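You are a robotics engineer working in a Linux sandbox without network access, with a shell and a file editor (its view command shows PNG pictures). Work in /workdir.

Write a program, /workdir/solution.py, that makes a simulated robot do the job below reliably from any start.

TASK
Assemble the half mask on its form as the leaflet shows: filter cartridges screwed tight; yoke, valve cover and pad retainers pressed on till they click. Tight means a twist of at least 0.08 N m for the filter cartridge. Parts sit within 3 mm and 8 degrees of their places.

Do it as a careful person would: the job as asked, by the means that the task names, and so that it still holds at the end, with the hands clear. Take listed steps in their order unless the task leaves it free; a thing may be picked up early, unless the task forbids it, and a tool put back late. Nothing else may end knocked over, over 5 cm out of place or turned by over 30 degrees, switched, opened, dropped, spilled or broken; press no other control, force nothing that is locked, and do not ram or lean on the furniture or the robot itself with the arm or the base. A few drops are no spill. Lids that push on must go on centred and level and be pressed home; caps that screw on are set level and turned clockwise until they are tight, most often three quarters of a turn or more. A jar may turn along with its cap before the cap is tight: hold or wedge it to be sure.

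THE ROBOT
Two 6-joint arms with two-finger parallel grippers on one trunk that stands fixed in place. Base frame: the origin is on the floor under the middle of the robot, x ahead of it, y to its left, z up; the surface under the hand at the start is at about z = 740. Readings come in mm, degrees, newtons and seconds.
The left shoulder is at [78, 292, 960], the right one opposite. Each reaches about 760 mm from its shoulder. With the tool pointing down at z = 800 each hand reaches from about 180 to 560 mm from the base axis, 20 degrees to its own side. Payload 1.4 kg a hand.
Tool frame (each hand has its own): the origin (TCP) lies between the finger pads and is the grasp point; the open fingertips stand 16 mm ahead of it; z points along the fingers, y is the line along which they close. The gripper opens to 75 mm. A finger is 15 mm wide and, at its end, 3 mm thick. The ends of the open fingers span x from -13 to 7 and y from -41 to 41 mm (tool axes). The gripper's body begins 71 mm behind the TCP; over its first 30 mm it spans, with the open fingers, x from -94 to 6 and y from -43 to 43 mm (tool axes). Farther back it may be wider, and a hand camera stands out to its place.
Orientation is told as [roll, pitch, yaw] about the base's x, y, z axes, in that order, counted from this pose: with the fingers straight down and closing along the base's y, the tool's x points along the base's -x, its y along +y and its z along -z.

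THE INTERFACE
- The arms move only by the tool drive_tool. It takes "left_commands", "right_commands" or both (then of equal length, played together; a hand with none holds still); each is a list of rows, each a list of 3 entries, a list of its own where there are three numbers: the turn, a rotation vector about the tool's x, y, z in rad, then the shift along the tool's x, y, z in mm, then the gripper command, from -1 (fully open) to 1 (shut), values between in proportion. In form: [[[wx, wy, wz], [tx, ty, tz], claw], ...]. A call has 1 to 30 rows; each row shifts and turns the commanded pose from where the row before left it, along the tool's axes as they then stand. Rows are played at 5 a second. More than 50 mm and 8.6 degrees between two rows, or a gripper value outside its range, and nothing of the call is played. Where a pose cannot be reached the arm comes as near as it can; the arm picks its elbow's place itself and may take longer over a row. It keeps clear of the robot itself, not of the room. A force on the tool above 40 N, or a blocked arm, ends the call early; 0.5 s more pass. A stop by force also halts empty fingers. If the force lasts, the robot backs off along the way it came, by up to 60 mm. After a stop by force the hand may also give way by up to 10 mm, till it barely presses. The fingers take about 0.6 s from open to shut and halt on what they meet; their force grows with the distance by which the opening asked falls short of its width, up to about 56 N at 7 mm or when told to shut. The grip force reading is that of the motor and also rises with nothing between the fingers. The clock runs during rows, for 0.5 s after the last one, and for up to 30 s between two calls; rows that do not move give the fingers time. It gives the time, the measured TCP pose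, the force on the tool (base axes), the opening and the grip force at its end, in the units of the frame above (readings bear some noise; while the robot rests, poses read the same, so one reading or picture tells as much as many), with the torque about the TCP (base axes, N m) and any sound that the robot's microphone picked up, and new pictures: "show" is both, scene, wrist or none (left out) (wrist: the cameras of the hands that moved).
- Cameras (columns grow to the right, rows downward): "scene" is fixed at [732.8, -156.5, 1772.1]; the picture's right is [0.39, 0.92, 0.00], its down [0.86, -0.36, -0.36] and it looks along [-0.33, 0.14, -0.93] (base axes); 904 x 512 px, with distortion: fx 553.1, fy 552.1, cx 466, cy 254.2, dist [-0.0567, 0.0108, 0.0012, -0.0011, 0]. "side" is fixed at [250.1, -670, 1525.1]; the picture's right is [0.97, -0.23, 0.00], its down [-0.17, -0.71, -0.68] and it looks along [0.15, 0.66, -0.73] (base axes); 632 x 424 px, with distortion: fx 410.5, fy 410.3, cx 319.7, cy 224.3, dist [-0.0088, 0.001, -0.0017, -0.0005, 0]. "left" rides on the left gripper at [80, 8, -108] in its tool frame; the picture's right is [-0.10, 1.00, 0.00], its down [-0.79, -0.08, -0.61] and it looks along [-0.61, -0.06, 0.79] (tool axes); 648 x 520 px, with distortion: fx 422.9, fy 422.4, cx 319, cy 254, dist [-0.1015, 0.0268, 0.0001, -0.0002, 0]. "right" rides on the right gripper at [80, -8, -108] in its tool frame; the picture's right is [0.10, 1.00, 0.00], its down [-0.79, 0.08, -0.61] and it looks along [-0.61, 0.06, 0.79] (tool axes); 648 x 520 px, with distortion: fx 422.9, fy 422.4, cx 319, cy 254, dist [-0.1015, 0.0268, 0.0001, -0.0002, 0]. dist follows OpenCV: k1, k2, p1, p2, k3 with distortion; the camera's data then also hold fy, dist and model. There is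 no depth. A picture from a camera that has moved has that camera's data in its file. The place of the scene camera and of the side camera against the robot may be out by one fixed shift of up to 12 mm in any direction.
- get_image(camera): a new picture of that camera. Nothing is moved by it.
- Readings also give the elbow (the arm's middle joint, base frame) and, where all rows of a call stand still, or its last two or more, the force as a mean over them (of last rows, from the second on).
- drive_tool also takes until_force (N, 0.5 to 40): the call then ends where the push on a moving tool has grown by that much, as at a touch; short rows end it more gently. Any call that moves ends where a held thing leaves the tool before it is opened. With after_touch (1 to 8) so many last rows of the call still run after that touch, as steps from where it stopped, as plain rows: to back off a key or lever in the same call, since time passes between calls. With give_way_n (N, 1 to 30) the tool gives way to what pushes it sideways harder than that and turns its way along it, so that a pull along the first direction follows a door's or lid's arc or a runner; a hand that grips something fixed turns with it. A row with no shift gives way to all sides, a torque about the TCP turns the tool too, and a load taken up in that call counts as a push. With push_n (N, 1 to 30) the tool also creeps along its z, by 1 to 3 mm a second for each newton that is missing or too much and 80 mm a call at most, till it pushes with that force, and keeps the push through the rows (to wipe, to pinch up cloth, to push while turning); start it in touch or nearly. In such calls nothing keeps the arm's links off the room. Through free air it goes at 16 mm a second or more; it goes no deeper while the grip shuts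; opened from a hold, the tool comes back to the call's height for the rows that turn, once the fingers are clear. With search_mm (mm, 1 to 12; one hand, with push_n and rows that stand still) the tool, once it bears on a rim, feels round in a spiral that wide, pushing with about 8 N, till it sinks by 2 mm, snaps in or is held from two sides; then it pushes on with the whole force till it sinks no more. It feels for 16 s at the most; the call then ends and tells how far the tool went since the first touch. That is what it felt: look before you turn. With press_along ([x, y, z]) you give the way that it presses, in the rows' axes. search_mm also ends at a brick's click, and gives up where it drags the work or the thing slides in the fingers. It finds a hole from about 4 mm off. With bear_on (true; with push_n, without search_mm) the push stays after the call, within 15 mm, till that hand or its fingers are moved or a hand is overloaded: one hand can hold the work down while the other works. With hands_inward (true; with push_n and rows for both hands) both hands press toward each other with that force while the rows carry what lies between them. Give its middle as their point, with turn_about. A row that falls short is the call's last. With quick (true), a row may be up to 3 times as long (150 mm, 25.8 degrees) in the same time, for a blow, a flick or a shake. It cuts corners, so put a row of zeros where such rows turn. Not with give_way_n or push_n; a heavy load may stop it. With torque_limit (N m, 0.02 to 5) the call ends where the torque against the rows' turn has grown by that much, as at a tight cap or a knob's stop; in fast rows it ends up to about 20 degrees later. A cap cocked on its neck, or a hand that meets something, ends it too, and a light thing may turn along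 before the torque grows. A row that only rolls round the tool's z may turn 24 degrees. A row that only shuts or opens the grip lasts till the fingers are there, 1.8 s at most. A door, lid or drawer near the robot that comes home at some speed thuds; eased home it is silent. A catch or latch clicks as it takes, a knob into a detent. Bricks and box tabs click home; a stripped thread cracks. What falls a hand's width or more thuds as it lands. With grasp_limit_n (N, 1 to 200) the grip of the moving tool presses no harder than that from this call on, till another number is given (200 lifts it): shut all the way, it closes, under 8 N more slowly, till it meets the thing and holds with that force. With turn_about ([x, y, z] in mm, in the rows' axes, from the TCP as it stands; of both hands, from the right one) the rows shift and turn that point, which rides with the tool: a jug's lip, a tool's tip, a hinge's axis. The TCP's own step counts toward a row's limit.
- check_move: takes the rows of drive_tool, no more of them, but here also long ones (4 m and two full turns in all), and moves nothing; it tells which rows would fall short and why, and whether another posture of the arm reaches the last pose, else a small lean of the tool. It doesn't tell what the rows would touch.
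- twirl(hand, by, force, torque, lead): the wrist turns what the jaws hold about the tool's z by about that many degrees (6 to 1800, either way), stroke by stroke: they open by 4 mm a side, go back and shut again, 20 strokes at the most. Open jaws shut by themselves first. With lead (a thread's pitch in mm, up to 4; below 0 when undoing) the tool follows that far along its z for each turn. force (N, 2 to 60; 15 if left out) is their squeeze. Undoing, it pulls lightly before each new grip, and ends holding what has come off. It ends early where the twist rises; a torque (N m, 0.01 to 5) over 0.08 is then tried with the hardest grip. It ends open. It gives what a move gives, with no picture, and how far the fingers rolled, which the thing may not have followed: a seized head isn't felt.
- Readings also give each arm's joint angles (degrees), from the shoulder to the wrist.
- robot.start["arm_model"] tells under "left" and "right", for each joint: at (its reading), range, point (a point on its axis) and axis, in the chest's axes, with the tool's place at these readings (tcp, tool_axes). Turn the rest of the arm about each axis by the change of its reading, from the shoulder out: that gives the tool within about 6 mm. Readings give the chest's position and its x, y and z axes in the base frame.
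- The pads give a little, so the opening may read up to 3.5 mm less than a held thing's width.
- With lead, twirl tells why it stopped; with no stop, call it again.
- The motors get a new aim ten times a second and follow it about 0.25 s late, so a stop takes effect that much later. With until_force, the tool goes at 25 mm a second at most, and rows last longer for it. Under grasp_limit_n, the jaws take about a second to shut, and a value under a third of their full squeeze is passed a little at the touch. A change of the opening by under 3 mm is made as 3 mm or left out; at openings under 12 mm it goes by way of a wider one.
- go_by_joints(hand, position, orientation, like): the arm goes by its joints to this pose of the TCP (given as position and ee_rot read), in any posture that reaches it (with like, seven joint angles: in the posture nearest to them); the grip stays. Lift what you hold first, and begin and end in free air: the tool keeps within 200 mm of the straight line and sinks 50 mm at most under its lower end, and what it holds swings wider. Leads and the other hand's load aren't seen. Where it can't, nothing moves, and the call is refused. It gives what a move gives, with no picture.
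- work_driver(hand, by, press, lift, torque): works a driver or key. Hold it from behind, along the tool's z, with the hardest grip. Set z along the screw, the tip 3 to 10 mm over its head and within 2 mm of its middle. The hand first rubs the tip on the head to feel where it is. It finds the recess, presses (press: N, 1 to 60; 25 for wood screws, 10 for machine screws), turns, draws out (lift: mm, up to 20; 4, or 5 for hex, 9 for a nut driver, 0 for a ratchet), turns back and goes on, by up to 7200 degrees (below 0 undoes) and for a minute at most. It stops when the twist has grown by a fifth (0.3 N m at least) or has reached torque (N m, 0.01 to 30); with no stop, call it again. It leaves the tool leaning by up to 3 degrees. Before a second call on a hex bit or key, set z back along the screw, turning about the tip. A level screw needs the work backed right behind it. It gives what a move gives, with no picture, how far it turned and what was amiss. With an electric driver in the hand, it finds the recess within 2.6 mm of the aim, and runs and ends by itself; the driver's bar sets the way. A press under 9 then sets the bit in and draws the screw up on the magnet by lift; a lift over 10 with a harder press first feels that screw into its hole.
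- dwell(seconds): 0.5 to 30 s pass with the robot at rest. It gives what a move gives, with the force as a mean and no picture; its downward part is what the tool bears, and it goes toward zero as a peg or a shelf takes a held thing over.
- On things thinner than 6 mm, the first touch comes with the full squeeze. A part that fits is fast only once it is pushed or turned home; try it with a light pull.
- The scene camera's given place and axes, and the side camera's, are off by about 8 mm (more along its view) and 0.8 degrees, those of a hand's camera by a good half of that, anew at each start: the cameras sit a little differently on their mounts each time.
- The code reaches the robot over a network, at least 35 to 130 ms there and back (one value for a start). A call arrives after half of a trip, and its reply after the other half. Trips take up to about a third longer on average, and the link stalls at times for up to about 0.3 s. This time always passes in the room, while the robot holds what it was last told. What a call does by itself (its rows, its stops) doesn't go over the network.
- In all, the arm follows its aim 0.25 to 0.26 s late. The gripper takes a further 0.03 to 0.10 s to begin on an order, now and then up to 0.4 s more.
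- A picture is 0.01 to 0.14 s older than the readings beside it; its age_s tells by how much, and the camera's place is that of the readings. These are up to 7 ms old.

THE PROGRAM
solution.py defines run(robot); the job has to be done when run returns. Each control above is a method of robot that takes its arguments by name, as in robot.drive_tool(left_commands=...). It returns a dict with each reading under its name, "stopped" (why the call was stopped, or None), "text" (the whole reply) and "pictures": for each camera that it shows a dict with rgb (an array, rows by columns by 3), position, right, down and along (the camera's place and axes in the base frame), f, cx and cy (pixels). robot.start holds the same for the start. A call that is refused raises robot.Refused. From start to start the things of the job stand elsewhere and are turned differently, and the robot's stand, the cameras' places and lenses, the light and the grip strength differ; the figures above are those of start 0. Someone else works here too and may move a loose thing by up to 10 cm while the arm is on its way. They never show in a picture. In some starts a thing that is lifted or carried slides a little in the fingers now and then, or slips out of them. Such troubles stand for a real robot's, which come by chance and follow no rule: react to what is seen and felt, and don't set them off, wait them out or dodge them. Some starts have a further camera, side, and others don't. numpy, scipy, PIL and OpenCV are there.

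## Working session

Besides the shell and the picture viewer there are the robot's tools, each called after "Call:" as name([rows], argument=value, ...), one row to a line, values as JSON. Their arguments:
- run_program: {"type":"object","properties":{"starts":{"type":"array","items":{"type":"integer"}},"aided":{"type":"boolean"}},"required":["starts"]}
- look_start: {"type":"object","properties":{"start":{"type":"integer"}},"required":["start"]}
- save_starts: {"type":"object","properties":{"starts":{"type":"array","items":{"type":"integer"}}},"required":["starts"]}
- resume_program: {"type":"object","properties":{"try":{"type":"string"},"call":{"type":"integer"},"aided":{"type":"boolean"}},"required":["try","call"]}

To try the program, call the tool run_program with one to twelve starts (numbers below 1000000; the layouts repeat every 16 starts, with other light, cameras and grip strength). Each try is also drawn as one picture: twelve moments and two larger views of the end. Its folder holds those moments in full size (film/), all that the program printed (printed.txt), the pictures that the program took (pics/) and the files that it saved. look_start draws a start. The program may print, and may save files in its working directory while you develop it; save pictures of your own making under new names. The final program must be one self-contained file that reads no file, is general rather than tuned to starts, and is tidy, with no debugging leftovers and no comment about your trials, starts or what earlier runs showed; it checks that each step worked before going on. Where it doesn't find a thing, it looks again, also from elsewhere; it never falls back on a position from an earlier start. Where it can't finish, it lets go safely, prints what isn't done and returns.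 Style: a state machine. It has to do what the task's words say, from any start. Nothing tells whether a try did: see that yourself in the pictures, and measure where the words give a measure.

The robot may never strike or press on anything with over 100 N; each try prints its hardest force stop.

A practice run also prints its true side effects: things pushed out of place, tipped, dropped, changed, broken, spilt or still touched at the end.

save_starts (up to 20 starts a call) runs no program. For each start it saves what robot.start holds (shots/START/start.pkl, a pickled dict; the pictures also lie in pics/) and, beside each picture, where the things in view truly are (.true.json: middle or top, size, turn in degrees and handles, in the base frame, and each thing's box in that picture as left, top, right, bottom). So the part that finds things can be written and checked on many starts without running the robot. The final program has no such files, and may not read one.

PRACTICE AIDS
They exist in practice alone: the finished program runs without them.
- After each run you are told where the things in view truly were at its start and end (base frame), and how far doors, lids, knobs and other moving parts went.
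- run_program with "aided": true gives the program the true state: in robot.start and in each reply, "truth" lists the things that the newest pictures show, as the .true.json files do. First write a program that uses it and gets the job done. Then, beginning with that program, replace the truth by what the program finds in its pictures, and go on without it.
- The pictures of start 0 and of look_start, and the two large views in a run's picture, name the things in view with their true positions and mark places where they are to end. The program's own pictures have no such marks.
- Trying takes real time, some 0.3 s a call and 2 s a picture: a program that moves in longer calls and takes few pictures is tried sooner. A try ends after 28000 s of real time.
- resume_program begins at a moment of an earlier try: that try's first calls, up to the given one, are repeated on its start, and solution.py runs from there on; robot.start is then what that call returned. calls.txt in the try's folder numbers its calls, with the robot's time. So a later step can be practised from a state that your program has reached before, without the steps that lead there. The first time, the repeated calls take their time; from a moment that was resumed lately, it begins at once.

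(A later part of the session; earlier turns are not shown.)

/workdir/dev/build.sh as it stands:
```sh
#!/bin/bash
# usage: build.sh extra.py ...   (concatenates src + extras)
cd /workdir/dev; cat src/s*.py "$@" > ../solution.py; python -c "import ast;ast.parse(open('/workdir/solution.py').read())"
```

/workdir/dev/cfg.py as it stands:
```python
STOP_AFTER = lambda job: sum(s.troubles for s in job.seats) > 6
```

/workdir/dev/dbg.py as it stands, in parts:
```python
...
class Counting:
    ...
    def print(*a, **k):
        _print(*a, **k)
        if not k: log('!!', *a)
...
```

```bash
cd /workdir/dev; cat src/s70_bench.py; cat dbg.py
```

```text
# ---------------------------------------------------------------- looking, reaching and carrying

class Bench:
    """The two arms at the table, with everything that is known to stand on it."""

    STAND = [(0, 0, 0, 168, 435, 0, 858), (60, 300, 0, 0, 0, 50, 1010), (60, -300, 0, 0, 0, 50, 1010)]
    CRUISE = 82.0

    def __init__(self, robot, kinds):
        self.robot, self.room = robot, Map()
        readings = dict(robot.start)
        self.arms = {hand: Arm(robot, readings, self.room, hand) for hand in SIDE}
        self.things, self.clutter, self.mirages = [Thing(kind, self.room) for kind in kinds], None, []
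        self.extent = {hand: 420.0 for hand in SIDE}
        self.read_table(self.scene(robot.start))

    def all(self, kind, *states):
        return [thing for thing in self.things if thing.kind is kind and (thing.state in states or not states)]

    # ---- free space

    def lumps(self, without=()):
        """All obstacles. There may be a wall wherever the table is not known to go on."""
        walls = [(500, side * (self.extent[hand] + 175), 0, 900, 200, 0, 3000) for hand, side in SIDE.items()]
        return np.vstack(self.STAND + walls + (self.clutter or []) + [t.kind.lumps_at(t.place) for t in self.things if t.standing and t not in without])

    def room_for(self, arm, poses, width, without=(), load=None):
        """Clearance (mm) of the hand, and of what it holds, at each pose. The fingertips may come down to the table."""
        points = hand_points(arm.hand, width)
        spheres = carried(poses, points if load is None else np.vstack([points, load]))
        lumps = self.lumps(without)
        middle, size = poses[:, :2, 3].mean(0), np.ptp(poses[:, :2, 3], axis=0).max() + 260
        near = np.hypot(*(lumps[:, :2] - middle).T) < size + np.hypot(*lumps[:, 3:5].T) + lumps[:, 5]
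        lumps = np.vstack([self.STAND, lumps[near]])
        gaps = np.concatenate([clearances(part, lumps).min(-1) for part in np.array_split(spheres, len(poses) // 60 + 1)])
        upper = points[:, 2] < -30
        return np.minimum(gaps, (spheres[:, :len(points)][:, upper, 2] - points[upper, 3]).min(-1) - self.room.table)

    def comfort(self, arm, poses, width, without=(), rise=30.0):
        """How well an arm takes each pose and comes down to it; below zero where it cannot."""
        above = poses.copy()
        above[:, 2, 3] += rise
        free = np.minimum(arm.slack(poses), arm.slack(above) + 1.5) - 2
        score, fit = np.full(len(poses), -99.0), free > 0
        if fit.any():
            gap = np.minimum(self.room_for(arm, poses[fit], width, without), self.room_for(arm, above[fit], width, without)) - 3
            least, roll = np.minimum(free[fit], gap * 1.5), joints_for(arm.hand, poses[fit])[:, 5]
            score[fit] = np.where(least > 0, 1 + 14 * np.tanh(least / 14) + 4 * np.exp(-(roll / 60) ** 2), -99)
        return score

    def way(self, arm, T, without=(), speed=40.0):
        """Joint angles that lead to a pose by rising, swinging over at a safe height and coming down; None if there is no free way."""
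        start, load = arm.tool, arm.load_points()
        points = np.vstack([hand_points(arm.hand, arm.width), load])

        def via(end, height, inward):
            spheres = carried(end, points)
            lift = Z * max(0.0, self.room.table + height - (spheres[:, 2] - spheres[:, 3]).min())
            out = unit((end[:3, 3] - waist(arm.hand)) * (1, 1, 0))
            options = [turned(moved(end, lift - out * inward), np.cross(out, Z) * lean * DEG, end[:3, 3] + lift) for lean in (0, 15, 30)]
            options += [moved(end, lift - out * back) for back in (15, 30, 60, 100)]
            return next((V for V in options if arm.slack(V) > 0.5), None)

        best = (-np.inf, None)
        for height, inward in itertools.product((self.CRUISE, 125, 160, 200), (0, -40, 50)):
            first, last = via(start, height, inward), via(T, height, inward)
            if first is None or last is None:
                continue
            qa, qb = joints_for(arm.hand, first), joints_for(arm.hand, last)
            over = qa + (qb - qa) * eased(int(max(apart(first, last)[0], 5 * np.abs(qb - qa).max()) / speed * 1.3) + 1)[:, None]
            up = arm.line(start, first, 25)
            path = np.vstack([up, over, arm.line(last, T, 25)])
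            if np.isnan(path).any():
                continue
            poses = np.array([chain(arm.hand, q)[0] for q in path])
            if arm.slack(poses).min() < min(0, arm.slack(start) - 1, arm.slack(T) - 1):
                continue
            ends = self.room_for(arm, np.array([start, T]), arm.width, without, load)
            wanted = np.min([gap - 2 + 0.15 * np.linalg.norm(poses[:, :3, 3] - end[:3, 3], axis=1) for gap, end in zip(ends, (start, T))], 0)
            spheres = carried(poses[len(up):][:len(over)], points)
            margin = min((self.room_for(arm, poses, arm.width, without, load) - np.minimum(wanted, 22)).min(),
                         (spheres[..., 2] - spheres[..., 3]).min() - self.room.table - self.CRUISE + 10)
            best = max(best, (margin, path), key=lambda option: option[0])
            if margin >= 0:
                break
        return best[1] if best[0] > -8 else None

    def travel(self, arm, T):
        way = self.way(arm, T)
        if way is None:
            raise Trouble("there is no free way")
        arm.go(way)

    def approach(self, arm, T, height):
        """Travel to a height over a pose, or as near to that height as the arm reaches."""
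        heights = [h for h in np.linspace(height, min(height, 20), 8) if arm.slack(raised(T, h)) > 0.5]
        if not heights:
            raise Trouble("a pose is out of reach")
        self.travel(arm, raised(T, heights[0]))

    def back_off(self, arm):
        """Rise from whatever the hand may touch."""
        arm.drift = np.eye(4)
        heights = [h for h in (30, 20, 10) if arm.slack(raised(arm.tool, h)) > 0]
        if heights and arm.tool[2, 3] < self.room.table + 150:
            arm.move(raised(arm.tool, heights[0]), speed=6)

    def park(self, arm, aside=390):
        T = pose((225, min(aside, self.extent[arm.hand] - 125) * SIDE[arm.hand], 960), leaning(0, 5))
        if apart(arm.tool, T)[0] > 25:
            self.travel(arm, T)

    def use(self, arm):
        """An arm, with the other one out of its way."""
        self.park(next(other for other in self.arms.values() if other is not arm))
        return arm

    def nearest_arm(self, point):
        return self.arms["left" if point[1] > 0 else "right"]

    def look_at(self, arm, point, turn=0.0, distance=300.0):
        """Bring a hand's camera to face a point from about that far, and take a picture; None if it cannot."""
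        bearing = bearing_of(point - waist(arm.hand))
        options = [(leaning(bearing + turn * k, tilt), distance * far) for far in (1, 1.2, 1.5) for k in (1, 0.5, 0) for tilt in (5, 15, 25, -10, -25)]
        poses = np.array([pose(point - R @ (arm.eye[:3, 3] + far * np.array([-0.45, 0, 0.89])), R) for R, far in options])
        usable = (arm.slack(poses) > 6) & (self.room_for(arm, poses, 75) > 25) & (poses[:, 2, 3] > self.room.table + 95)
        self.use(arm).grip(75)
        way = next((way for way in (self.way(arm, T) for T in poses[usable][:4]) if way is not None), None)
        if way is None:
            return None
        arm.go(way)
        return arm.view()

    # ---- sight

    def hiders(self, view, arm, thing, T):
        """Other things that may stand between the camera and a thing at T (camera frame)."""
        back = inv(arm.seen_tool() @ view.tool)
        others = [(t.kind, back @ t.place) for t in self.things if t is not thing and t.standing and t.kind.shape.solids]
        if arm.load and arm.load is not thing:
            others.append((arm.load.kind, inv(view.tool) @ arm.in_hand))

        def in_the_way(kind, place):
            (a, ra), (b, rb) = [(apply(P, Z * k.height / 2), np.hypot(k.radius, k.height / 2)) for k, P in ((kind, place), (thing.kind, T))]
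            da, db = np.linalg.norm(a), np.linalg.norm(b)
            return da - ra < db + rb and np.arccos(np.clip(a @ b / da / db, -1, 1)) < ra / da + rb / db

        return [(kind.shape, place) for kind, place in others if in_the_way(kind, place)]

    def fit(self, arm, view, thing, turn=0.0):
        """Fit a standing thing in a hand's picture, near where the map has it."""
        T, S, _ = self.room.predict(view, thing.slot)
        search = int(np.clip(3 * np.sqrt(S[3, 3] + S[4, 4]) * view.focal[0] / max(T[2, 3], 60), 6, 70))
        hiders, fits = self.hiders(view, arm, thing, T), []
        for reaches in ((7, 4, 3), (22, 16, 11, 7, 4, 3))[:1 + (search > 25)]:
            fits.append(Fit(view, thing.kind.shape, T @ upright((0, 0, 0), turn), S, search, hiders, reaches=reaches))
            if fits[0].score > 0.82:
                break
        return max(fits, key=lambda fit: fit.score)

    def see(self, arm, view, thing):
        """A good fit of a standing thing, which also corrects the map and the arm's drift; else None."""
        fit = self.fit(arm, view, thing)
        if fit.score < (0.42 if thing.state == "fixed" and thing.kind.radius > 25 else 0.55) or fit.count < 20 or fit.surprise > 6:
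            return None
        self.room.learn(view, thing.slot, fit)
        arm.drift = thing.place @ inv(fit.T) @ inv(self.room.camera(view))
        return fit

    def see_anew(self, arm, view, thing):
        """See a loose thing that may have been shifted a little, or whose turn may have been misjudged."""
        thing.loosen(4)
        if thing.kind.period and self.fit(arm, view, thing).score < 0.62:
            place = thing.place
            thing.stands(place, 10)
            scores = {}
            for turn in sorted(np.arange(-thing.kind.period / 2, thing.kind.period / 2, 15), key=lambda turn: (abs(wrap(turn, 90)) > 20, abs(turn))):
                scores[turn] = self.fit(arm, view, thing, turn).score
                if scores[turn] > 0.68:
                    break
            thing.stands(place @ upright((0, 0, 0), max(scores, key=scores.get)), 10)
        return self.see(arm, view, thing)

    def see_all(self, arm, view):
        """See whatever stands well inside a picture, the largest first; gives the things that were seen."""
        found = []
        for thing in sorted((t for t in self.things if t.standing and t.kind is not LEAFLET), key=lambda t: -t.kind.radius):
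            seen = apply(inv(self.room.camera(view)) @ thing.place, circle(0.7 * thing.kind.radius, 0))
            if view.shows(seen).mean() > 0.7 and seen[:, 2].mean() < 450 and self.see(arm, view, thing):
                found.append(thing)
        return found

    def see_load(self, arm, view):
        """Fit the held thing, which tells how it lies in the hand. A slip makes for a wider search."""
        kind, back = arm.load.kind, inv(view.tool)
        hiders, best = self.hiders(view, arm, arm.load, back @ arm.in_hand), None
        for guess, shift, turn in ((arm.gripped, 0.7, 2), (arm.in_hand, 2, 5), (arm.in_hand, 5, 10)):
            T = back @ guess
            S = spread(T, shift, np.multiply((1, 1, bool(kind.period)), turn))
            fits = [Fit(view, shape, T, S, int(7 * shift), hiders, back @ arm.in_hand, (7, 4, 3) if shift < 1 else (12, 8, 5, 3)) for shape in arm.shapes]
            fit, shape = max(zip(fits, arm.shapes), key=lambda pair: pair[0].score)
            if fit.count >= 15 and fit.score > (best.score + 0.06 if best else 0.5):
                best, arm.shapes = fit, [shape]
                if shift > 1:
                    arm.gripped = view.tool @ fit.T
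            if best and best.score > 0.62 and best.surprise < 3:
                break
        if best:
            arm.in_hand = view.tool @ best.T
        return best

    # ---- finding

    def scene(self, reply):
        """The scene camera's picture in a reply, with the arms marked."""
        picture = Picture(reply["pictures"]["scene"])
        picture.pose = stepped(picture.pose, self.room.state[Map.SCENE])
        for arm in self.arms.values():
            picture.mask_balls(arm_balls(arm.hand, arm.q, arm.width))
        return picture

    def read_table(self, picture):
        survey = Survey(picture, self.room.table)
        self.extent = {hand: max(far, self.extent[hand]) for hand, far in survey.extent().items()}
        return survey

    def pictures(self):
        """Ever more pictures of the table: the scene camera's with the arms here and there, then the hands'."""
        for aside in (390, 170):
            for arm in self.arms.values():
                self.park(arm, aside)
            yield self.scene(self.robot.get_image(camera="scene"))
        for y, x in itertools.product((420, 140, -140, -420), (360, 620)):
            view = self.look_at(self.nearest_arm((x, y)), np.array([x, y, self.room.table]), distance=380)
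            if view:
                view.pose = self.room.camera(view)
                yield view

    def survey(self, needed):
        """Find the things that are not fixed yet; look on from elsewhere while one of the `needed` kinds is short."""
        sought, sightings, first = [t for t in self.things if t.state in ("missing", "loose")], [], None
        kinds = list(dict.fromkeys(t.kind for t in sought))
        for count, picture in enumerate(self.pictures()):
            survey = self.read_table(picture)
            sightings = distinct(sightings + [s for s in survey.find(kinds) if self.believable(s)])
            first = first or survey
            sure = [s.kind for s in sightings if s.score > (0.45, 0.3, 0.25)[min(count, 2)]]
            if all(sure.count(kind) >= sum(t.kind is kind for t in sought) for kind in (kinds if count == 0 else needed)):
                break
        for kind in kinds:
            things = [t for t in sought if t.kind is kind]
            self.assign(things, [s for s in sightings if s.kind is kind][:len(things)])
        if self.clutter is None:
            standing = [t for t in self.things if t.standing]
            self.clutter = first.clutter(standing)
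            self.extent = {hand: max([far] + [SIDE[hand] * t.place[1, 3] + 130 for t in standing]) for hand, far in self.extent.items()}

    def believable(self, sighting):
        at = sighting.place[:3, 3]
        fixtures = [t for t in self.things if t.state == "fixed" and t.kind in (FORM, LEAFLET)]
        return not any(covers(t.kind, t.place, at) for t in fixtures) and \
            sum(kind is sighting.kind and np.linalg.norm(spot - at) < 25 for kind, spot in self.mirages) < 2

    def assign(self, things, sightings):
        """Things that are sighted where the map has them stay; the others take the remaining sightings."""
        for thing in list(things):
            same = [s for s in sightings if thing.standing and apart(s.place, thing.place)[0] < 12]
            if same:
                things.remove(thing)
                sightings.remove(same[0])
        for thing, sighting in itertools.zip_longest(things, sightings):
            if sighting is None:
                thing.state = "missing"
            else:
                by_hand = sighting.picture.tool is not None
                thing.stands(sighting.place, 12 if by_hand else 4, state="fixed" if thing.kind in (FORM, LEAFLET) else "loose")
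                if not by_hand:
                    self.room.tie_to_scene(thing.slot, sighting.picture.pose)


# ---- debugging hooks (development only)
import pickle, time, io, traceback, os
np.set_printoptions(suppress=True, precision=2, linewidth=220)
DBG = dict(n=0, view=None, im=None, log=open('log.txt', 'w'), t0=time.time(), calls=0, t=0, truth=None, raw=None, step=0)
RESUME, STOP_AFTER = None, None
def log(*a):
    print(*a, file=DBG['log']); DBG['log'].flush()
def _flush():
    if DBG['im'] is not None: cv2.imwrite('v%03d.jpg' % (DBG['n'] - 1), DBG['im'][::-1, ::-1, ::-1], [1, 80])
    DBG['im'] = None
_view = Arm.view
def view_(self):
    _flush(); v = _view(self); raw = DBG['raw']
    v.n = DBG['n']; DBG['n'] += 1; DBG['view'] = v
    DBG['im'] = cv2.resize((255 * (v.rgb / 255).clip(0, 1) ** .7).astype(np.uint8), None, fx=2, fy=2, interpolation=cv2.INTER_CUBIC)
    data = dict(raw['pictures'][self.hand]); rgb = data.pop('rgb')
    pickle.dump(dict(data=data, call=DBG['calls'], eye=self.eye, mount=self.mount, width=self.width, hand=self.hand, truth=raw.get('truth'), in_hand=self.in_hand, load=self.load and self.load.kind.name, tool=self.seen_tool(), gripped=self.gripped, room=(self.room.state.copy(), self.room.cover.astype(np.float32)),
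                     things=[(t.kind.name, t.state) for t in DBG['job'].bench.things]), open('v%03d.pkl' % v.n, 'wb'))
    return v
Arm.view = view_
_fit = Fit.__init__
def fit_(self, picture, shape, *a, **k):
    _fit(self, picture, shape, *a, **k); DBG['fit'] = self
Fit.__init__ = fit_
def draw(f):
    if f.count and DBG['im'] is not None:
        for q, h in zip(f.outline.pixels, f.hits):
            cv2.circle(DBG['im'], tuple(np.rint((q * 2 + .5) * 4).astype(int)), 4, (0, 255, 0) if h > .5 else (255, 0, 0), -1, cv2.LINE_AA, 2)
def fs(r=None): f = r or DBG['fit']; draw(f); return 's %.2f n %d sur %.1f' % (f.score, f.count, getattr(f, 'surprise', 0))
_see = Bench.see
def see_(self, arm, view, thing, *a, **k):
    r = _see(self, arm, view, thing, *a, **k)
    log('    v%03d see' % view.n, thing.kind.name, 'OK' if r else 'FAIL', fs(), 'at', thing.place[:3, 3].round(1), '%.1f' % yaw_of(thing.place), 'drift', (arm.seen_tool()[:3, 3] - arm.tool[:3, 3]).round(1)); return r
Bench.see = see_
_sl = Bench.see_load
def sl_(self, arm, view, *a, **k):
    old = arm.in_hand.copy(); r = _sl(self, arm, view, *a, **k)
    log('    v%03d load' % view.n, arm.load.kind.name, 'OK' if r else 'FAIL', fs(r), 'moved', (arm.in_hand[:3, 3] - old[:3, 3]).round(1), (rotvec(arm.in_hand @ inv(old)) / DEG).round(1), 'w %.1f' % arm.width); return r
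Bench.see_load = sl_
_jump = Arm.jump
def jump_(self, T):
    try: _jump(self, T)
    finally:
        d = (self.seen_tool() - T)[:3, 3]; DBG.setdefault('jumps', open('jumps.txt', 'w') if 'jumps' not in DBG else None)
        print(DBG['calls'], self.hand, self.settled, *T[:3, 3].round(1), *d.round(2), *self.bias[3:].round(2), *self.q.round(2), self.load.kind.weight if self.load else -1, file=DBG['jumps'], flush=True)
        if np.abs(d).max() > 6: log('      jump miss', d.round(1), 'F', self.reading('force'))
Arm.jump = jump_
_settle = Arm.settle
def settle_(self, T, point=TIP, *a, **k):
    n = self.settled; r = _settle(self, T, point, *a, **k); log('      settle', self.settled - n, (apply(self.seen_tool(), point) - apply(T, point)).round(1)); return r
Arm.settle = settle_
def _moved(name):
    f = getattr(Arm, name)
    def g(self, *a, **k):
        T = self.read; r = f(self, *a, **k); d = (self.read - T)[:3, 3]
        if np.abs(d).max() > .7: log('      ' + name, np.round(a, 1), 'moved', d.round(1))
        return r
    setattr(Arm, name, g)
_moved('grip'); _moved('relax')
_work = Arm.work
def work_(self, steps, *a, **k):
    r = _work(self, steps, *a, **k); log('      work', len(steps), np.round(steps[-1][1], 1), 'F', self.reading('force'), 'T', self.reading('wrist_torque'), 'az %.0f' % yaw_of(self.tool @ pose(turn=DOWN)), r); return r
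Arm.work = work_
_sight = Job.sight
def sight_(self, **k):
    E = _sight(self, **k); log('   sight', E[:3, 3], (rotvec(E) / DEG).round(1)); return E
Job.sight = sight_
_measure = Job.measure
def measure_(self, seat, *a):
    E = _measure(self, seat, *a); log('   measure', seat.kind.name, None if E is None else E[:3, 3]); return E
Job.measure = measure_
def short(T=None, near=None):
    T = T or DBG['truth'] or []
    return ' '.join('%s:%d,%d,%d/%d/%d' % (''.join(w[:3] for w in t['name'].split()), *t['centre'], t['yaw'], t['tilt']) for t in T if t['centre'][2] > 768 or t['tilt'] > 3)
class Counting:
    def __init__(self, robot): self.r = robot; self.start = robot.start; self.Refused = robot.Refused
    def __getattr__(self, name):
        f = getattr(self.r, name)
        def g(**k):
            try: r = f(**k)
            except self.Refused as e: log('  REFUSED', name, e); raise
            DBG['calls'] += 1; DBG['raw'] = r; DBG['t'] = r.get('t', DBG['t'])
            if r.get('pictures'): DBG['truth'] = r.get('truth')
            if r.get('stopped'): log('  t=%.0f c%d STOPPED' % (DBG['t'], DBG['calls']), r['stopped'])
            extra = {k: v for k, v in r.items() if k not in ('pictures', 'text', 'truth', 't', 'stopped', 'stops so far', 'taken') and not k.startswith(('left_', 'right_', 'chest', 'left joints', 'right joints'))}
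            if extra and (r.get('stopped') or list(extra) != DBG.get('extra') or 'heard' in extra): log('  t=%.0f c%d reply' % (DBG['t'], DBG['calls']), extra)
            DBG['extra'] = list(extra)
            return r
        return g
def _ids(robot):
    ids = {'robot': robot}
    for n, v in globals().items():
        if isinstance(v, Kind) or isinstance(v, type) and n in ('Job', 'Bench', 'Arm', 'Map', 'Thing', 'Seat', 'Carry', 'State'): ids[n] = v
    ids.update({'State.' + s.name: s for s in State}); return ids
def save(job):
    names = {id(v): n for n, v in _ids(job.robot).items()}
    class P(pickle.Pickler):
        def persistent_id(self, o): return 'none' if isinstance(o, Shape) else names.get(id(o))
    job.bench.arms['left'].readings.pop('pictures', None); job.bench.arms['left'].readings.pop('truth', None)
    P(open('state_%d.pkl' % DBG['calls'], 'wb')).dump((job, DBG['calls'], DBG['t']))
def restore(robot, path):
    ids = dict(_ids(robot), none=None)
    class U(pickle.Unpickler):
        def persistent_load(self, n): return ids[n]
    job, DBG['calls'], DBG['t'] = U(open(path, 'rb')).load()
    robot.start = dict(pickle.load(open('/workdir/shots/0/start.pkl', 'rb'))); fresh = Job(robot)
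    for o, f in [(job, fresh), (job.bench, fresh.bench), *zip(job.seats, fresh.seats), *zip(job.bench.arms.values(), fresh.bench.arms.values()), *zip(job.bench.things, fresh.bench.things)]:
        for k, v in vars(f).items():
            if k not in vars(o) or isinstance(o, Seat) and k in ('local', 'mouth', 'rest', 'within', 'span', 'leans'): setattr(o, k, v)
    for a in job.bench.arms.values():
        if a.load: a.shapes = [a.load.kind.shape.squashed(a.in_hand[1, :3], share) for share in np.arange(1, 0.999 - a.load.kind.softness, -0.025)]
    return job
_print = print
def run(robot):
    global print
    def print(*a, **k):
        _print(*a, **k)
        if not k: log('!!', *a)
    robot = Counting(robot)
    job = DBG['job'] = restore(robot, RESUME) if RESUME else Job(robot)
    while job.state is not State.END:
        save(job); seat = job.seat
        log('== c%d t%.0f wall %.0f cpu %.0f' % (DBG['calls'], DBG['t'], time.time() - DBG['t0'], time.process_time()), job.state.name, seat and seat.kind.name, job.arm and job.arm.hand, '|', short())
        state = job.state
        try: job.step()
        except Exception: log(traceback.format_exc()); _flush(); raise
        _flush()
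        if state is State.CHOOSE and job.state is State.FETCH:
            c, k = job.carry, job.thing.kind; log('  plan', k.name, job.thing.place[:2, 3], '%.1f' % c.score, c.arm.hand, 'tilt', k.tilts[c.grip], 'w', k.widths[c.grip], 'spot', None if c.spot is None else c.spot[:2, 3])
        if state is State.SURVEY: log('  things', ' | '.join('%s %s %d,%d' % (t.kind.name[:6], t.state[:3], *t.place[:2, 3]) for t in job.bench.things), 'clutter', len(job.bench.clutter or []))
        if state is State.CALIBRATE: log('  offsets', job.bench.room.state[:19], [a.eye[:3, 3] for a in job.bench.arms.values()])
        if STOP_AFTER and STOP_AFTER(job): break
    log('== end c%d t%.0f wall %.0f' % (DBG['calls'], DBG['t'], time.time() - DBG['t0']), 'done', sum(s.done for s in job.seats), 'troubles', [s.troubles for s in job.seats])
```

```bash
cd /workdir/dev; cat src/s80_plan.py src/s25_parts.py
```

```text
# ---------------------------------------------------------------- choosing grips and ways

class Seat:
    """Where a part belongs, in the frame of the thing that takes it (mm).

    `mouth` and `rest` are heights over the seat: where the two first meet, and where the part lies before it is made fast.
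    A press-on part is pushed with the fingertips `span` apart."""

    def __init__(self, kind, base, at, mouth, rest=0.0, yaw=0.0, within=0.7, span=None, screwed=False, leans=(0,)):
        self.kind, self.base, self.local, self.mouth, self.rest = kind, base, upright(at, yaw), mouth, rest
        self.within, self.span, self.screwed, self.leans = within, span, screwed, leans
        self.part, self.done, self.troubles = None, False, 0

    @property
    def place(self):
        return self.base.part.place @ self.local


Carry = collections.namedtuple("Carry", "score arm grip spot", defaults=(-99.0, None, 0, None))


def opening(width):
    return min(75.0, width + 23)


def grip_comforts(bench, arm, thing, place, without=(), leans=(0,)):
    """The comfort of each of a thing's grips with it at `place`, or rolled about its own x by one of the `leans`."""
    kind, scores = thing.kind, np.full(len(thing.kind.grips), -99.0)
    for width, lean in itertools.product(np.unique(kind.widths), leans):
        some = kind.widths == width
        poses = place @ pose(turn=rot(X * lean * DEG)) @ kind.grips[some]
        scores[some] = np.maximum(scores[some], bench.comfort(arm, poses, opening(width), [thing, *without]) - 0.4 * abs(lean))
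    return scores


def arrivals(kind, comforts):
    """For each grip, the best comfort at a goal over the turns that make no difference to the part; `comforts` is given the turn."""
    if kind.period:
        return np.max([comforts(upright((0, 0, 0), turn)) for turn in np.arange(0, 360, kind.period)], 0)
    return np.tile(comforts(np.eye(4)).reshape(len(Kind.AROUND), -1).max(0), len(Kind.AROUND))


def best_carry(kind, takes, gives, steepness):
    """The best arm and grip from each arm's comforts at both ends; tilts over 30 degrees cost by `steepness`."""
    best = Carry()
    for arm in takes:
        take, give = takes[arm], gives[arm]
        score = np.minimum(take, give) + 0.25 * (take + give) - kind.costs - 0.12 * np.abs(kind.tilts - 12) - steepness * np.maximum(kind.tilts - 30, 0) ** 2
        score[np.minimum(take, give) < 0] = -99
        best = max(best, Carry(score.max(), arm, score.argmax()), key=lambda carry: carry.score)
    return best


def free_spots(bench, thing, near):
    """Places on the bare table with room for a thing, the handiest first."""
    x, y = np.mgrid[280:481:25, -330:331:30].reshape(2, -1)
    gaps = clearances(np.c_[x, y, np.full(len(x), -1e3), np.full(len(x), thing.kind.radius)], bench.lumps([thing]))
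    handy = np.minimum(gaps, 55) - 0.12 * np.abs(x - 380) - 0.08 * np.hypot(x - near[0], y - near[1]) - 0.1 * np.maximum(np.abs(y) - 120, 0)
    spots = []
    for k in np.argsort(-handy):
        if gaps[k] > 14 and all(np.hypot(x[k] - a, y[k] - b) > 70 for a, b, _ in spots):
            spots.append((x[k], y[k], bench.room.table))
    return spots


def plan_carry(bench, thing, seat):
    """The carry that brings a thing to its seat, or else to a spot on the table from which it will go there well."""
    kind, arms = thing.kind, bench.arms.values()
    takes = {arm: grip_comforts(bench, arm, thing, thing.place) for arm in arms}
    gives = {arm: arrivals(kind, lambda turn: grip_comforts(bench, arm, thing, seat.place @ turn, [seat.base.part], seat.leans)) for arm in arms}
    best, ideal = best_carry(kind, takes, gives, 0.04), best_carry(kind, gives, gives, 0.04).score
    if max(take.max() for take in takes.values()) < 0:
        return best
    for at, yaw in itertools.product(free_spots(bench, thing, seat.place[:2, 3])[:5], np.arange(0, max(kind.period, 1), 30)):
        if best.score > min(12, ideal - 9):
            break
        spot = upright(at, yaw_of(seat.place) + wrap(yaw * 7 % max(kind.period, 1)))
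        there = {arm: grip_comforts(bench, arm, thing, spot) for arm in arms}
        onward = best_carry(kind, there, gives, 0.04)
        first = best_carry(kind, takes, {arm: arrivals(kind, lambda turn: there[arm] if np.allclose(turn, np.eye(4)) else
                                                       grip_comforts(bench, arm, thing, spot @ turn)) for arm in arms}, 0.0)
        score = min(first.score + 6, onward.score - 5)
        if score > best.score:
            best = first._replace(score=score, spot=spot)
    return best


def plan_stance(bench, arm, goal, without, leans=(0,), any_turn=False):
    """How the held part is best turned and rolled as it comes down on a goal, given how it lies in the hand; None if it cannot."""
    kind = arm.load.kind
    turns = np.arange(0, 360, 5 if any_turn or not kind.period else kind.period)
    stances = np.array([upright((0, 0, 0), turn) @ pose(turn=rot(X * lean * DEG)) for lean in leans for turn in turns])
    scores = bench.comfort(arm, goal @ stances @ inv(arm.in_hand), arm.width + 10, without) - 0.4 * np.repeat(np.abs(leans), len(turns))
    return stances[scores.argmax()] if scores.max() > -20 else None


def plan_rest(bench, arm, spot):
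    """The pose in which the held part is let go at a spot: on the table, or just over it if the hand cannot come lower."""
    for height, any_turn in itertools.product((0, 3, 6, 10), (False, True)):
        stance = plan_stance(bench, arm, raised(spot, height), [], any_turn=any_turn)
        if stance is not None:
            return raised(spot, height) @ stance
    return None


def plan_spot(bench, arm):
    """A spot on the table where the held part can be set down."""
    for at in free_spots(bench, arm.load, arm.tool[:2, 3]):
        if plan_rest(bench, arm, upright(at)) is not None:
            return upright(at)
    raise Trouble(f"there is no room for the {arm.load.kind.name}")


def plan_drag(bench, thing):
    """The arm, the tool's pose with the shut fingertips just behind a thing, and the shift by which they draw it to a handier place.
    The yoke is drawn by its nearer end, which also swings it round."""
    kind, middle, options = thing.kind, thing.place[:3, 3], []
    lumps, shares = bench.lumps([thing]), np.linspace(0, 1, 8)[:, None]
    for arm, angle, length in itertools.product(bench.arms.values(), np.arange(0, 360, 20), (45, 75)):
        way = rot(Z * angle * DEG)[:, 0]
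        gaps = clearances(np.c_[(middle + shares * length * way)[:, :2], np.full(8, -1e3), np.full(8, kind.radius)], lumps)
        if gaps.min() > min(gaps[0] - 2, 5):
            options.append((0.3 * min(gaps[-1], 30) - 0.15 * abs(np.hypot(*(middle + length * way - waist(arm.hand))[:2]) - 400), arm, way, length))
    leans = np.array(list(itertools.product((-20, 0, 20), range(5, 66, 3), range(-60, 61, 30))))
    for _, arm, way, length in sorted(options, key=lambda option: -option[0])[:14]:
        out, lengthwise = middle - waist(arm.hand), thing.place[:3, 0]
        anchor, half = (middle - 25 * np.copysign(1, lengthwise @ out) * lengthwise, 10) if kind is YOKE else (middle, kind.radius)
        axes = [leaning(bearing_of(out) + turn, tilt) @ rot(Z * roll * DEG) for turn, tilt, roll in leans]
        for behind in np.arange(7, 45, 6):
            poses = np.array([pose(anchor - (half + behind) * way + 4 * Z - R @ TIP, R) for R in axes])
            scores = bench.comfort(arm, poses, 0, rise=20) - np.abs(leans) @ (0.1, 0.15, 0.1)
            T, shift = poses[scores.argmax()], (behind + length) * way
            if scores.max() > -90 and bench.comfort(arm, np.array([moved(T, step) for step in shares * shift]), 0, [thing], rise=20).min() > 0:
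                return arm, T, shift
    raise Trouble(f"the {kind.name} is out of reach")


def plan_push(bench, point, span, without, facing=None):
    """The arm and the tool's axes for pushing down on a point, as upright as can be; if given, near the azimuth `facing`."""
    best = (-np.inf, None, None)
    for arm in bench.arms.values():
        bearing = bearing_of(point - waist(arm.hand))
        azimuths = bearing + np.arange(-40, 41, 5)
        for tilt in np.arange(4, 50, 2):
            poses = np.array([pose(point - R @ TIP, R) for R in (leaning(azimuth, tilt) for azimuth in azimuths)])
            scores = np.minimum(bench.comfort(arm, poses, span, without, rise=20), 11) - 0.8 * tilt - 0.08 * np.abs(azimuths - bearing)
            if facing is not None:
                scores -= 0.6 * np.maximum(np.abs(wrap(azimuths - facing)) - 12, 0)
            best = max(best, (scores.max(), arm, poses[scores.argmax(), :3, :3]), key=lambda option: option[0])
    if best[0] < -90:
        raise Trouble("no hand can push there")
    return best[1:]


def plan_strokes(bench, thing):
    """The arm, the tilt and the arc of azimuths (first, last) over which a cartridge is turned at one grip."""
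    azimuths, best = np.arange(-120, 120, 3.0), (0, None)
    for arm, tilt in itertools.product(bench.arms.values(), np.arange(10, 46, 5)):
        poses = np.array([pose(thing.place[:3, 3]) @ thing.kind.grip(0, 0, azimuth, tilt) for azimuth in azimuths])
        arcs, count = ndimage.label(bench.comfort(arm, poses, 68, [thing], rise=10) > 7)
        for arc in (azimuths[arcs == k + 1] for k in range(count)):
            half = min(np.ptp(arc), 96) / 2
            best = max(best, (2 * half - 0.6 * tilt, arm, tilt, arc.mean() + half, arc.mean() - half), key=lambda option: option[0])
    if best[1] is None:
        raise Trouble("no hand can turn it")
    return best[1:]


# ---------------------------------------------------------------- the parts (origin under the middle, mm)

PORTS = {"left": (2.0, 40.0), "right": (2.0, -40.0), "chin": (-40.0, 0.0)}
LUG = (41.0, 0.0)
PLATE = np.array([95.0, 85.0, 10.0])
UPSLOPE = np.array([0.485, 0.0, 0.875])


def egg(length, width):
    t = np.linspace(0, 2 * np.pi, 96, endpoint=False)
    return np.c_[length * np.cos(t), width * np.sin(t) * (1 - 0.258 * np.cos(t))]


def loft(shape, base, scales, heights):
    """Adds a solid whose sections are scaled copies of `base`, and gives its rings."""
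    angles, radii = np.arctan2(base[:, 1], base[:, 0]), np.hypot(*base.T)

    def inside(p):
        limit = np.interp(np.arctan2(p[..., 1], p[..., 0]), angles, radii, period=2 * np.pi)
        return np.hypot(p[..., 0], p[..., 1]) < limit * np.interp(p[..., 2] + 0.5, heights, scales, left=0, right=0) - 0.6

    shape.solids.append(inside)
    return np.array([np.c_[base * k, np.full(len(base), z)] for k, z in zip(scales, heights)])


def dome(shape, base, foot, height, squareness):
    t = np.linspace(0, 1.45, 16)
    return loft(shape, base, np.cos(t) ** squareness[0], foot + height * np.sin(t) ** squareness[1])


def seam(shape, ring, hue, out):
    tangents = unit(np.roll(ring, -1, 0) - np.roll(ring, 1, 0))
    face = unit(np.cross(tangents, Z) + 0.12 * Z)
    shape.edge(ring, tangents, face, face, hue, out)


def facepiece_shape():
    shape, base, u = Shape(), egg(67.2, 57.16), np.linspace(0, 1, 14)
    skirt = loft(shape, base, 1 - 0.112 * u + 0.11 * u * (1 - u), 40.7 * u)
    shape.surface(skirt[1:], "teal")
    seam(shape, skirt[-1], "teal", Z)
    shape.surface(dome(shape, 0.888 * base, 40.7, 14.45, (0.3, 1.15)), "any", weight=0.4)
    for at in PORTS.values():
        shape.tube(19, 30, 58.4, at)
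        shape.tube(15, 40, 62.6, at)
        shape.tube(15, 40, 66.4, at, inner=11.2)
        shape.ring(9.48, 62.6, (0, 1), (0, 1), "dark", at, out=(1, 0))
        shape.ring(11.2, 66.63, (0, 1), (-1, 0), "dark", at, out=(1, 0))
        shape.ring(15, 66.4, (0, 1), (1, 0), "any", at)
        shape.ring(18.97, 58.4, (0, 1), (1, 0), "any", at)
        shape.wall(15.03, 62, 66, "any", at)
        shape.wall(19, 46, 58.4, "any", at)
        for (along, across), end, side in itertools.product(((X, Y), (Y, X)), (-1, 1), (-1, 1)):
            middle = np.array([*at, 62.64]) + across * side * 1.24
            shape.line(middle + along * end * 2.3, middle + along * end * 9, Z, Z, "dark", out=-across * side)
    shape.box((LUG[0] - 3.26, -7.73, 45), (LUG[0] + 3.26, 7.73, 62.1), "any", weight=1.5)
    return shape


def form_shape():
    shape = Shape()
    shape.box((-94.8, -85, 0.6), (94.8, 85, PLATE[2]), "dark", step=2.5)
    rings = dome(shape, egg(61.8, 51.4) + (0.6, 0), PLATE[2], 35.5, (0.39, 0.73))
    shape.surface(rings, "wood")
    seam(shape, rings[0], "wood", -Z)
    return shape


def leaflet_shape():
    """A card that leans back from its lower edge."""
    shape, face = Shape(), np.cross(UPSLOPE, Y)
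    shape.line(-210 * Y, 210 * Y, face, face, "grey", out=-UPSLOPE, step=6)
    for side in (-Y, Y):
        shape.line(210 * side, 210 * side + 200 * UPSLOPE, face, face, "any", out=side, step=6)
    return shape


def valve_shape(hue):
    shape = Shape()
    shape.tube(10.4, 0, 0.9)
    shape.tube(4.35, 0, 15.05)
    shape.ring(10.4, 0, (1, 0), (0, -1), hue)
    shape.ring(10.4, 0.9, (1, 0), (0, 1), hue)
    shape.wall(4.45, 3, 14.5, "any")
    shape.ring(4.16, 15.05, (1, 0), (0, 1), "any")
    return shape


def can_shape(radius, height, bevel, hue, rings=()):
    shape = Shape()
    shape.tube(radius, 0, height - bevel)
    shape.wall(radius, 0, height - 2 * bevel, hue)
    shape.ring(radius, 0, (1, 0), (0, -1), hue)
    shape.ring(radius - bevel, height - bevel, (1, 0), (0, 1), hue)
    for inner in rings:
        shape.ring(inner, height, (0, 1), (0, 1), "any", out=(1, 0), weight=0.5)
    return shape


def cartridge_shape():
    shape = Shape()
    shape.tube(18, 0, 11)
    shape.tube(26, 10.2, 31.7)
    shape.tube(28.3, 25, 30)
    shape.tube(26, 10.2, 35.6, inner=22.7)
    shape.ring(20.88, 31.65, (0, 1), (0, 1), "dark", out=(1, 0))
    shape.ring(22.64, 35.8, (0, 1), (-1, 0), "dark", out=(1, 0))
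    shape.ring(25.98, 35.8, (0, 1), (1, 0), "any")
    shape.ring(28.7, 30.6, (0, 1), (1, 0), "grey", weight=0.4)
    shape.ring(26, 12.45, (1, 0), (1, 0), "magenta", out=(0, -1))
    shape.ring(26, 23.35, (1, 0), (1, 0), "magenta", out=(0, 1))
    shape.wall(26.1, 12.45, 23.35, "magenta")
    shape.ring(26.1, 10.2, (1, 0), (0, -1), "any", weight=0.5)
    shape.ring(17.95, 0, (1, 0), (0, -1), "any", weight=0.4)
    return shape


def yoke_shape():
    shape = Shape()
    for middle, half, hole, foot in ((0, (12.1, 7.33), (8.4, 3.76), 0), (-41, (5, 9.92), (1.94, 6.95), 2.3), (41, (5, 9.92), (1.94, 6.95), 2.3)):
        low, high = (middle - half[0], -half[1], foot), (middle + half[0], half[1], 12.05)
        shape.box(low, high, "dark")
        corners = [np.array([middle + i * hole[0], j * hole[1], 12.05]) for i, j in ((-1, -1), (1, -1), (1, 1), (-1, 1))]
        for a, b in zip(corners, corners[1:] + corners[:1]):
            inward = np.cross(Z, unit(b - a))
            shape.line(a, b, Z, inward, "light", out=inward, weight=0.7)
    for end, side, (z, face) in itertools.product((-1, 1), (-1, 1), ((2.7, -Z), (12.0, Z))):
        shape.line((12.1 * end, 5.74 * side, z), (36 * end, 5.74 * side, z), side * Y, face, "dark")
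    shape.block((-37, -5.74, 2.7), (37, 5.74, 12))
    return shape


# ---------------------------------------------------------------- the hand (tool frame, mm)

SIDE = {"left": 1.0, "right": -1.0}
TIP = np.array([7.0, 0.0, 16.0])


def finger_corners(width, side):
    """A finger's corners: outer edge from the base to the tip, then the pad's far edge back to the base."""
    corners = np.array([[7, 24.1, -60], [7.08, 24.08, -51], [7, 7.39, -10.66], [7, 2.69, 16],
                        [7, -0.2, 16], [-6.4, -0.14, 16], [-62.15, 2.26, -50], [-70, 3, -60], [7, 2.7, -60]])
    corners[:, 1] = side * (width / 2 + corners[:, 1])
    return corners


def fingers_shape(hand, width):
    """The outline of the open fingers, by which a hand's camera finds its own place."""
    shape = Shape()
    for side in (-1, 1):
        c = finger_corners(width, side)
        for a, b, share, out in ((2, 1, 0.8, Y), (3, 2, 1, Y), (4, 5, 1, -Y), (5, 6, 0.6, -Y)):
            shape.line(c[a], c[a] + share * (c[b] - c[a]), X, X, "dark", out=out * side, step=1.2)
        shape.line(c[3], c[4], X, X, "dark", out=Z)
    carrier = [(6.5, SIDE[hand] * (width / 2 - inward), -62.08) for inward in (33, 20)]
    shape.line(*carrier, X, X, "dark", out=Z, step=1.2)
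    return shape
```

```bash
cd /workdir/dev; cp -r src bak/src_048; ./build.sh dbg.py cfg.py; python -c "
import importlib.util,sys,os
os.chdir('/tmp')
s=importlib.util.spec_from_file_location('m','/workdir/solution.py');m=importlib.util.module_from_spec(s);s.loader.exec_module(m);print('ok')"; cat lg.sh
```

```text
ok
#!/bin/bash
# lg.sh RUN 'from-regex' nlines [grep -v regex]
f=/workdir/runs/$1/log.txt
n=$(grep -n -m1 -E "$2" $f | cut -d: -f1)
tail -n +$n $f | grep -v -E "${4:-zzzz}" | head -n ${3:-40} | sed -E 's/ wall [0-9]+ cpu [0-9]+//; s/lea:[^ ]*//; s/(outval|stryok|valcov):[^ ]*\/[0-3] //g' | cut -c1-${W:-190}
```

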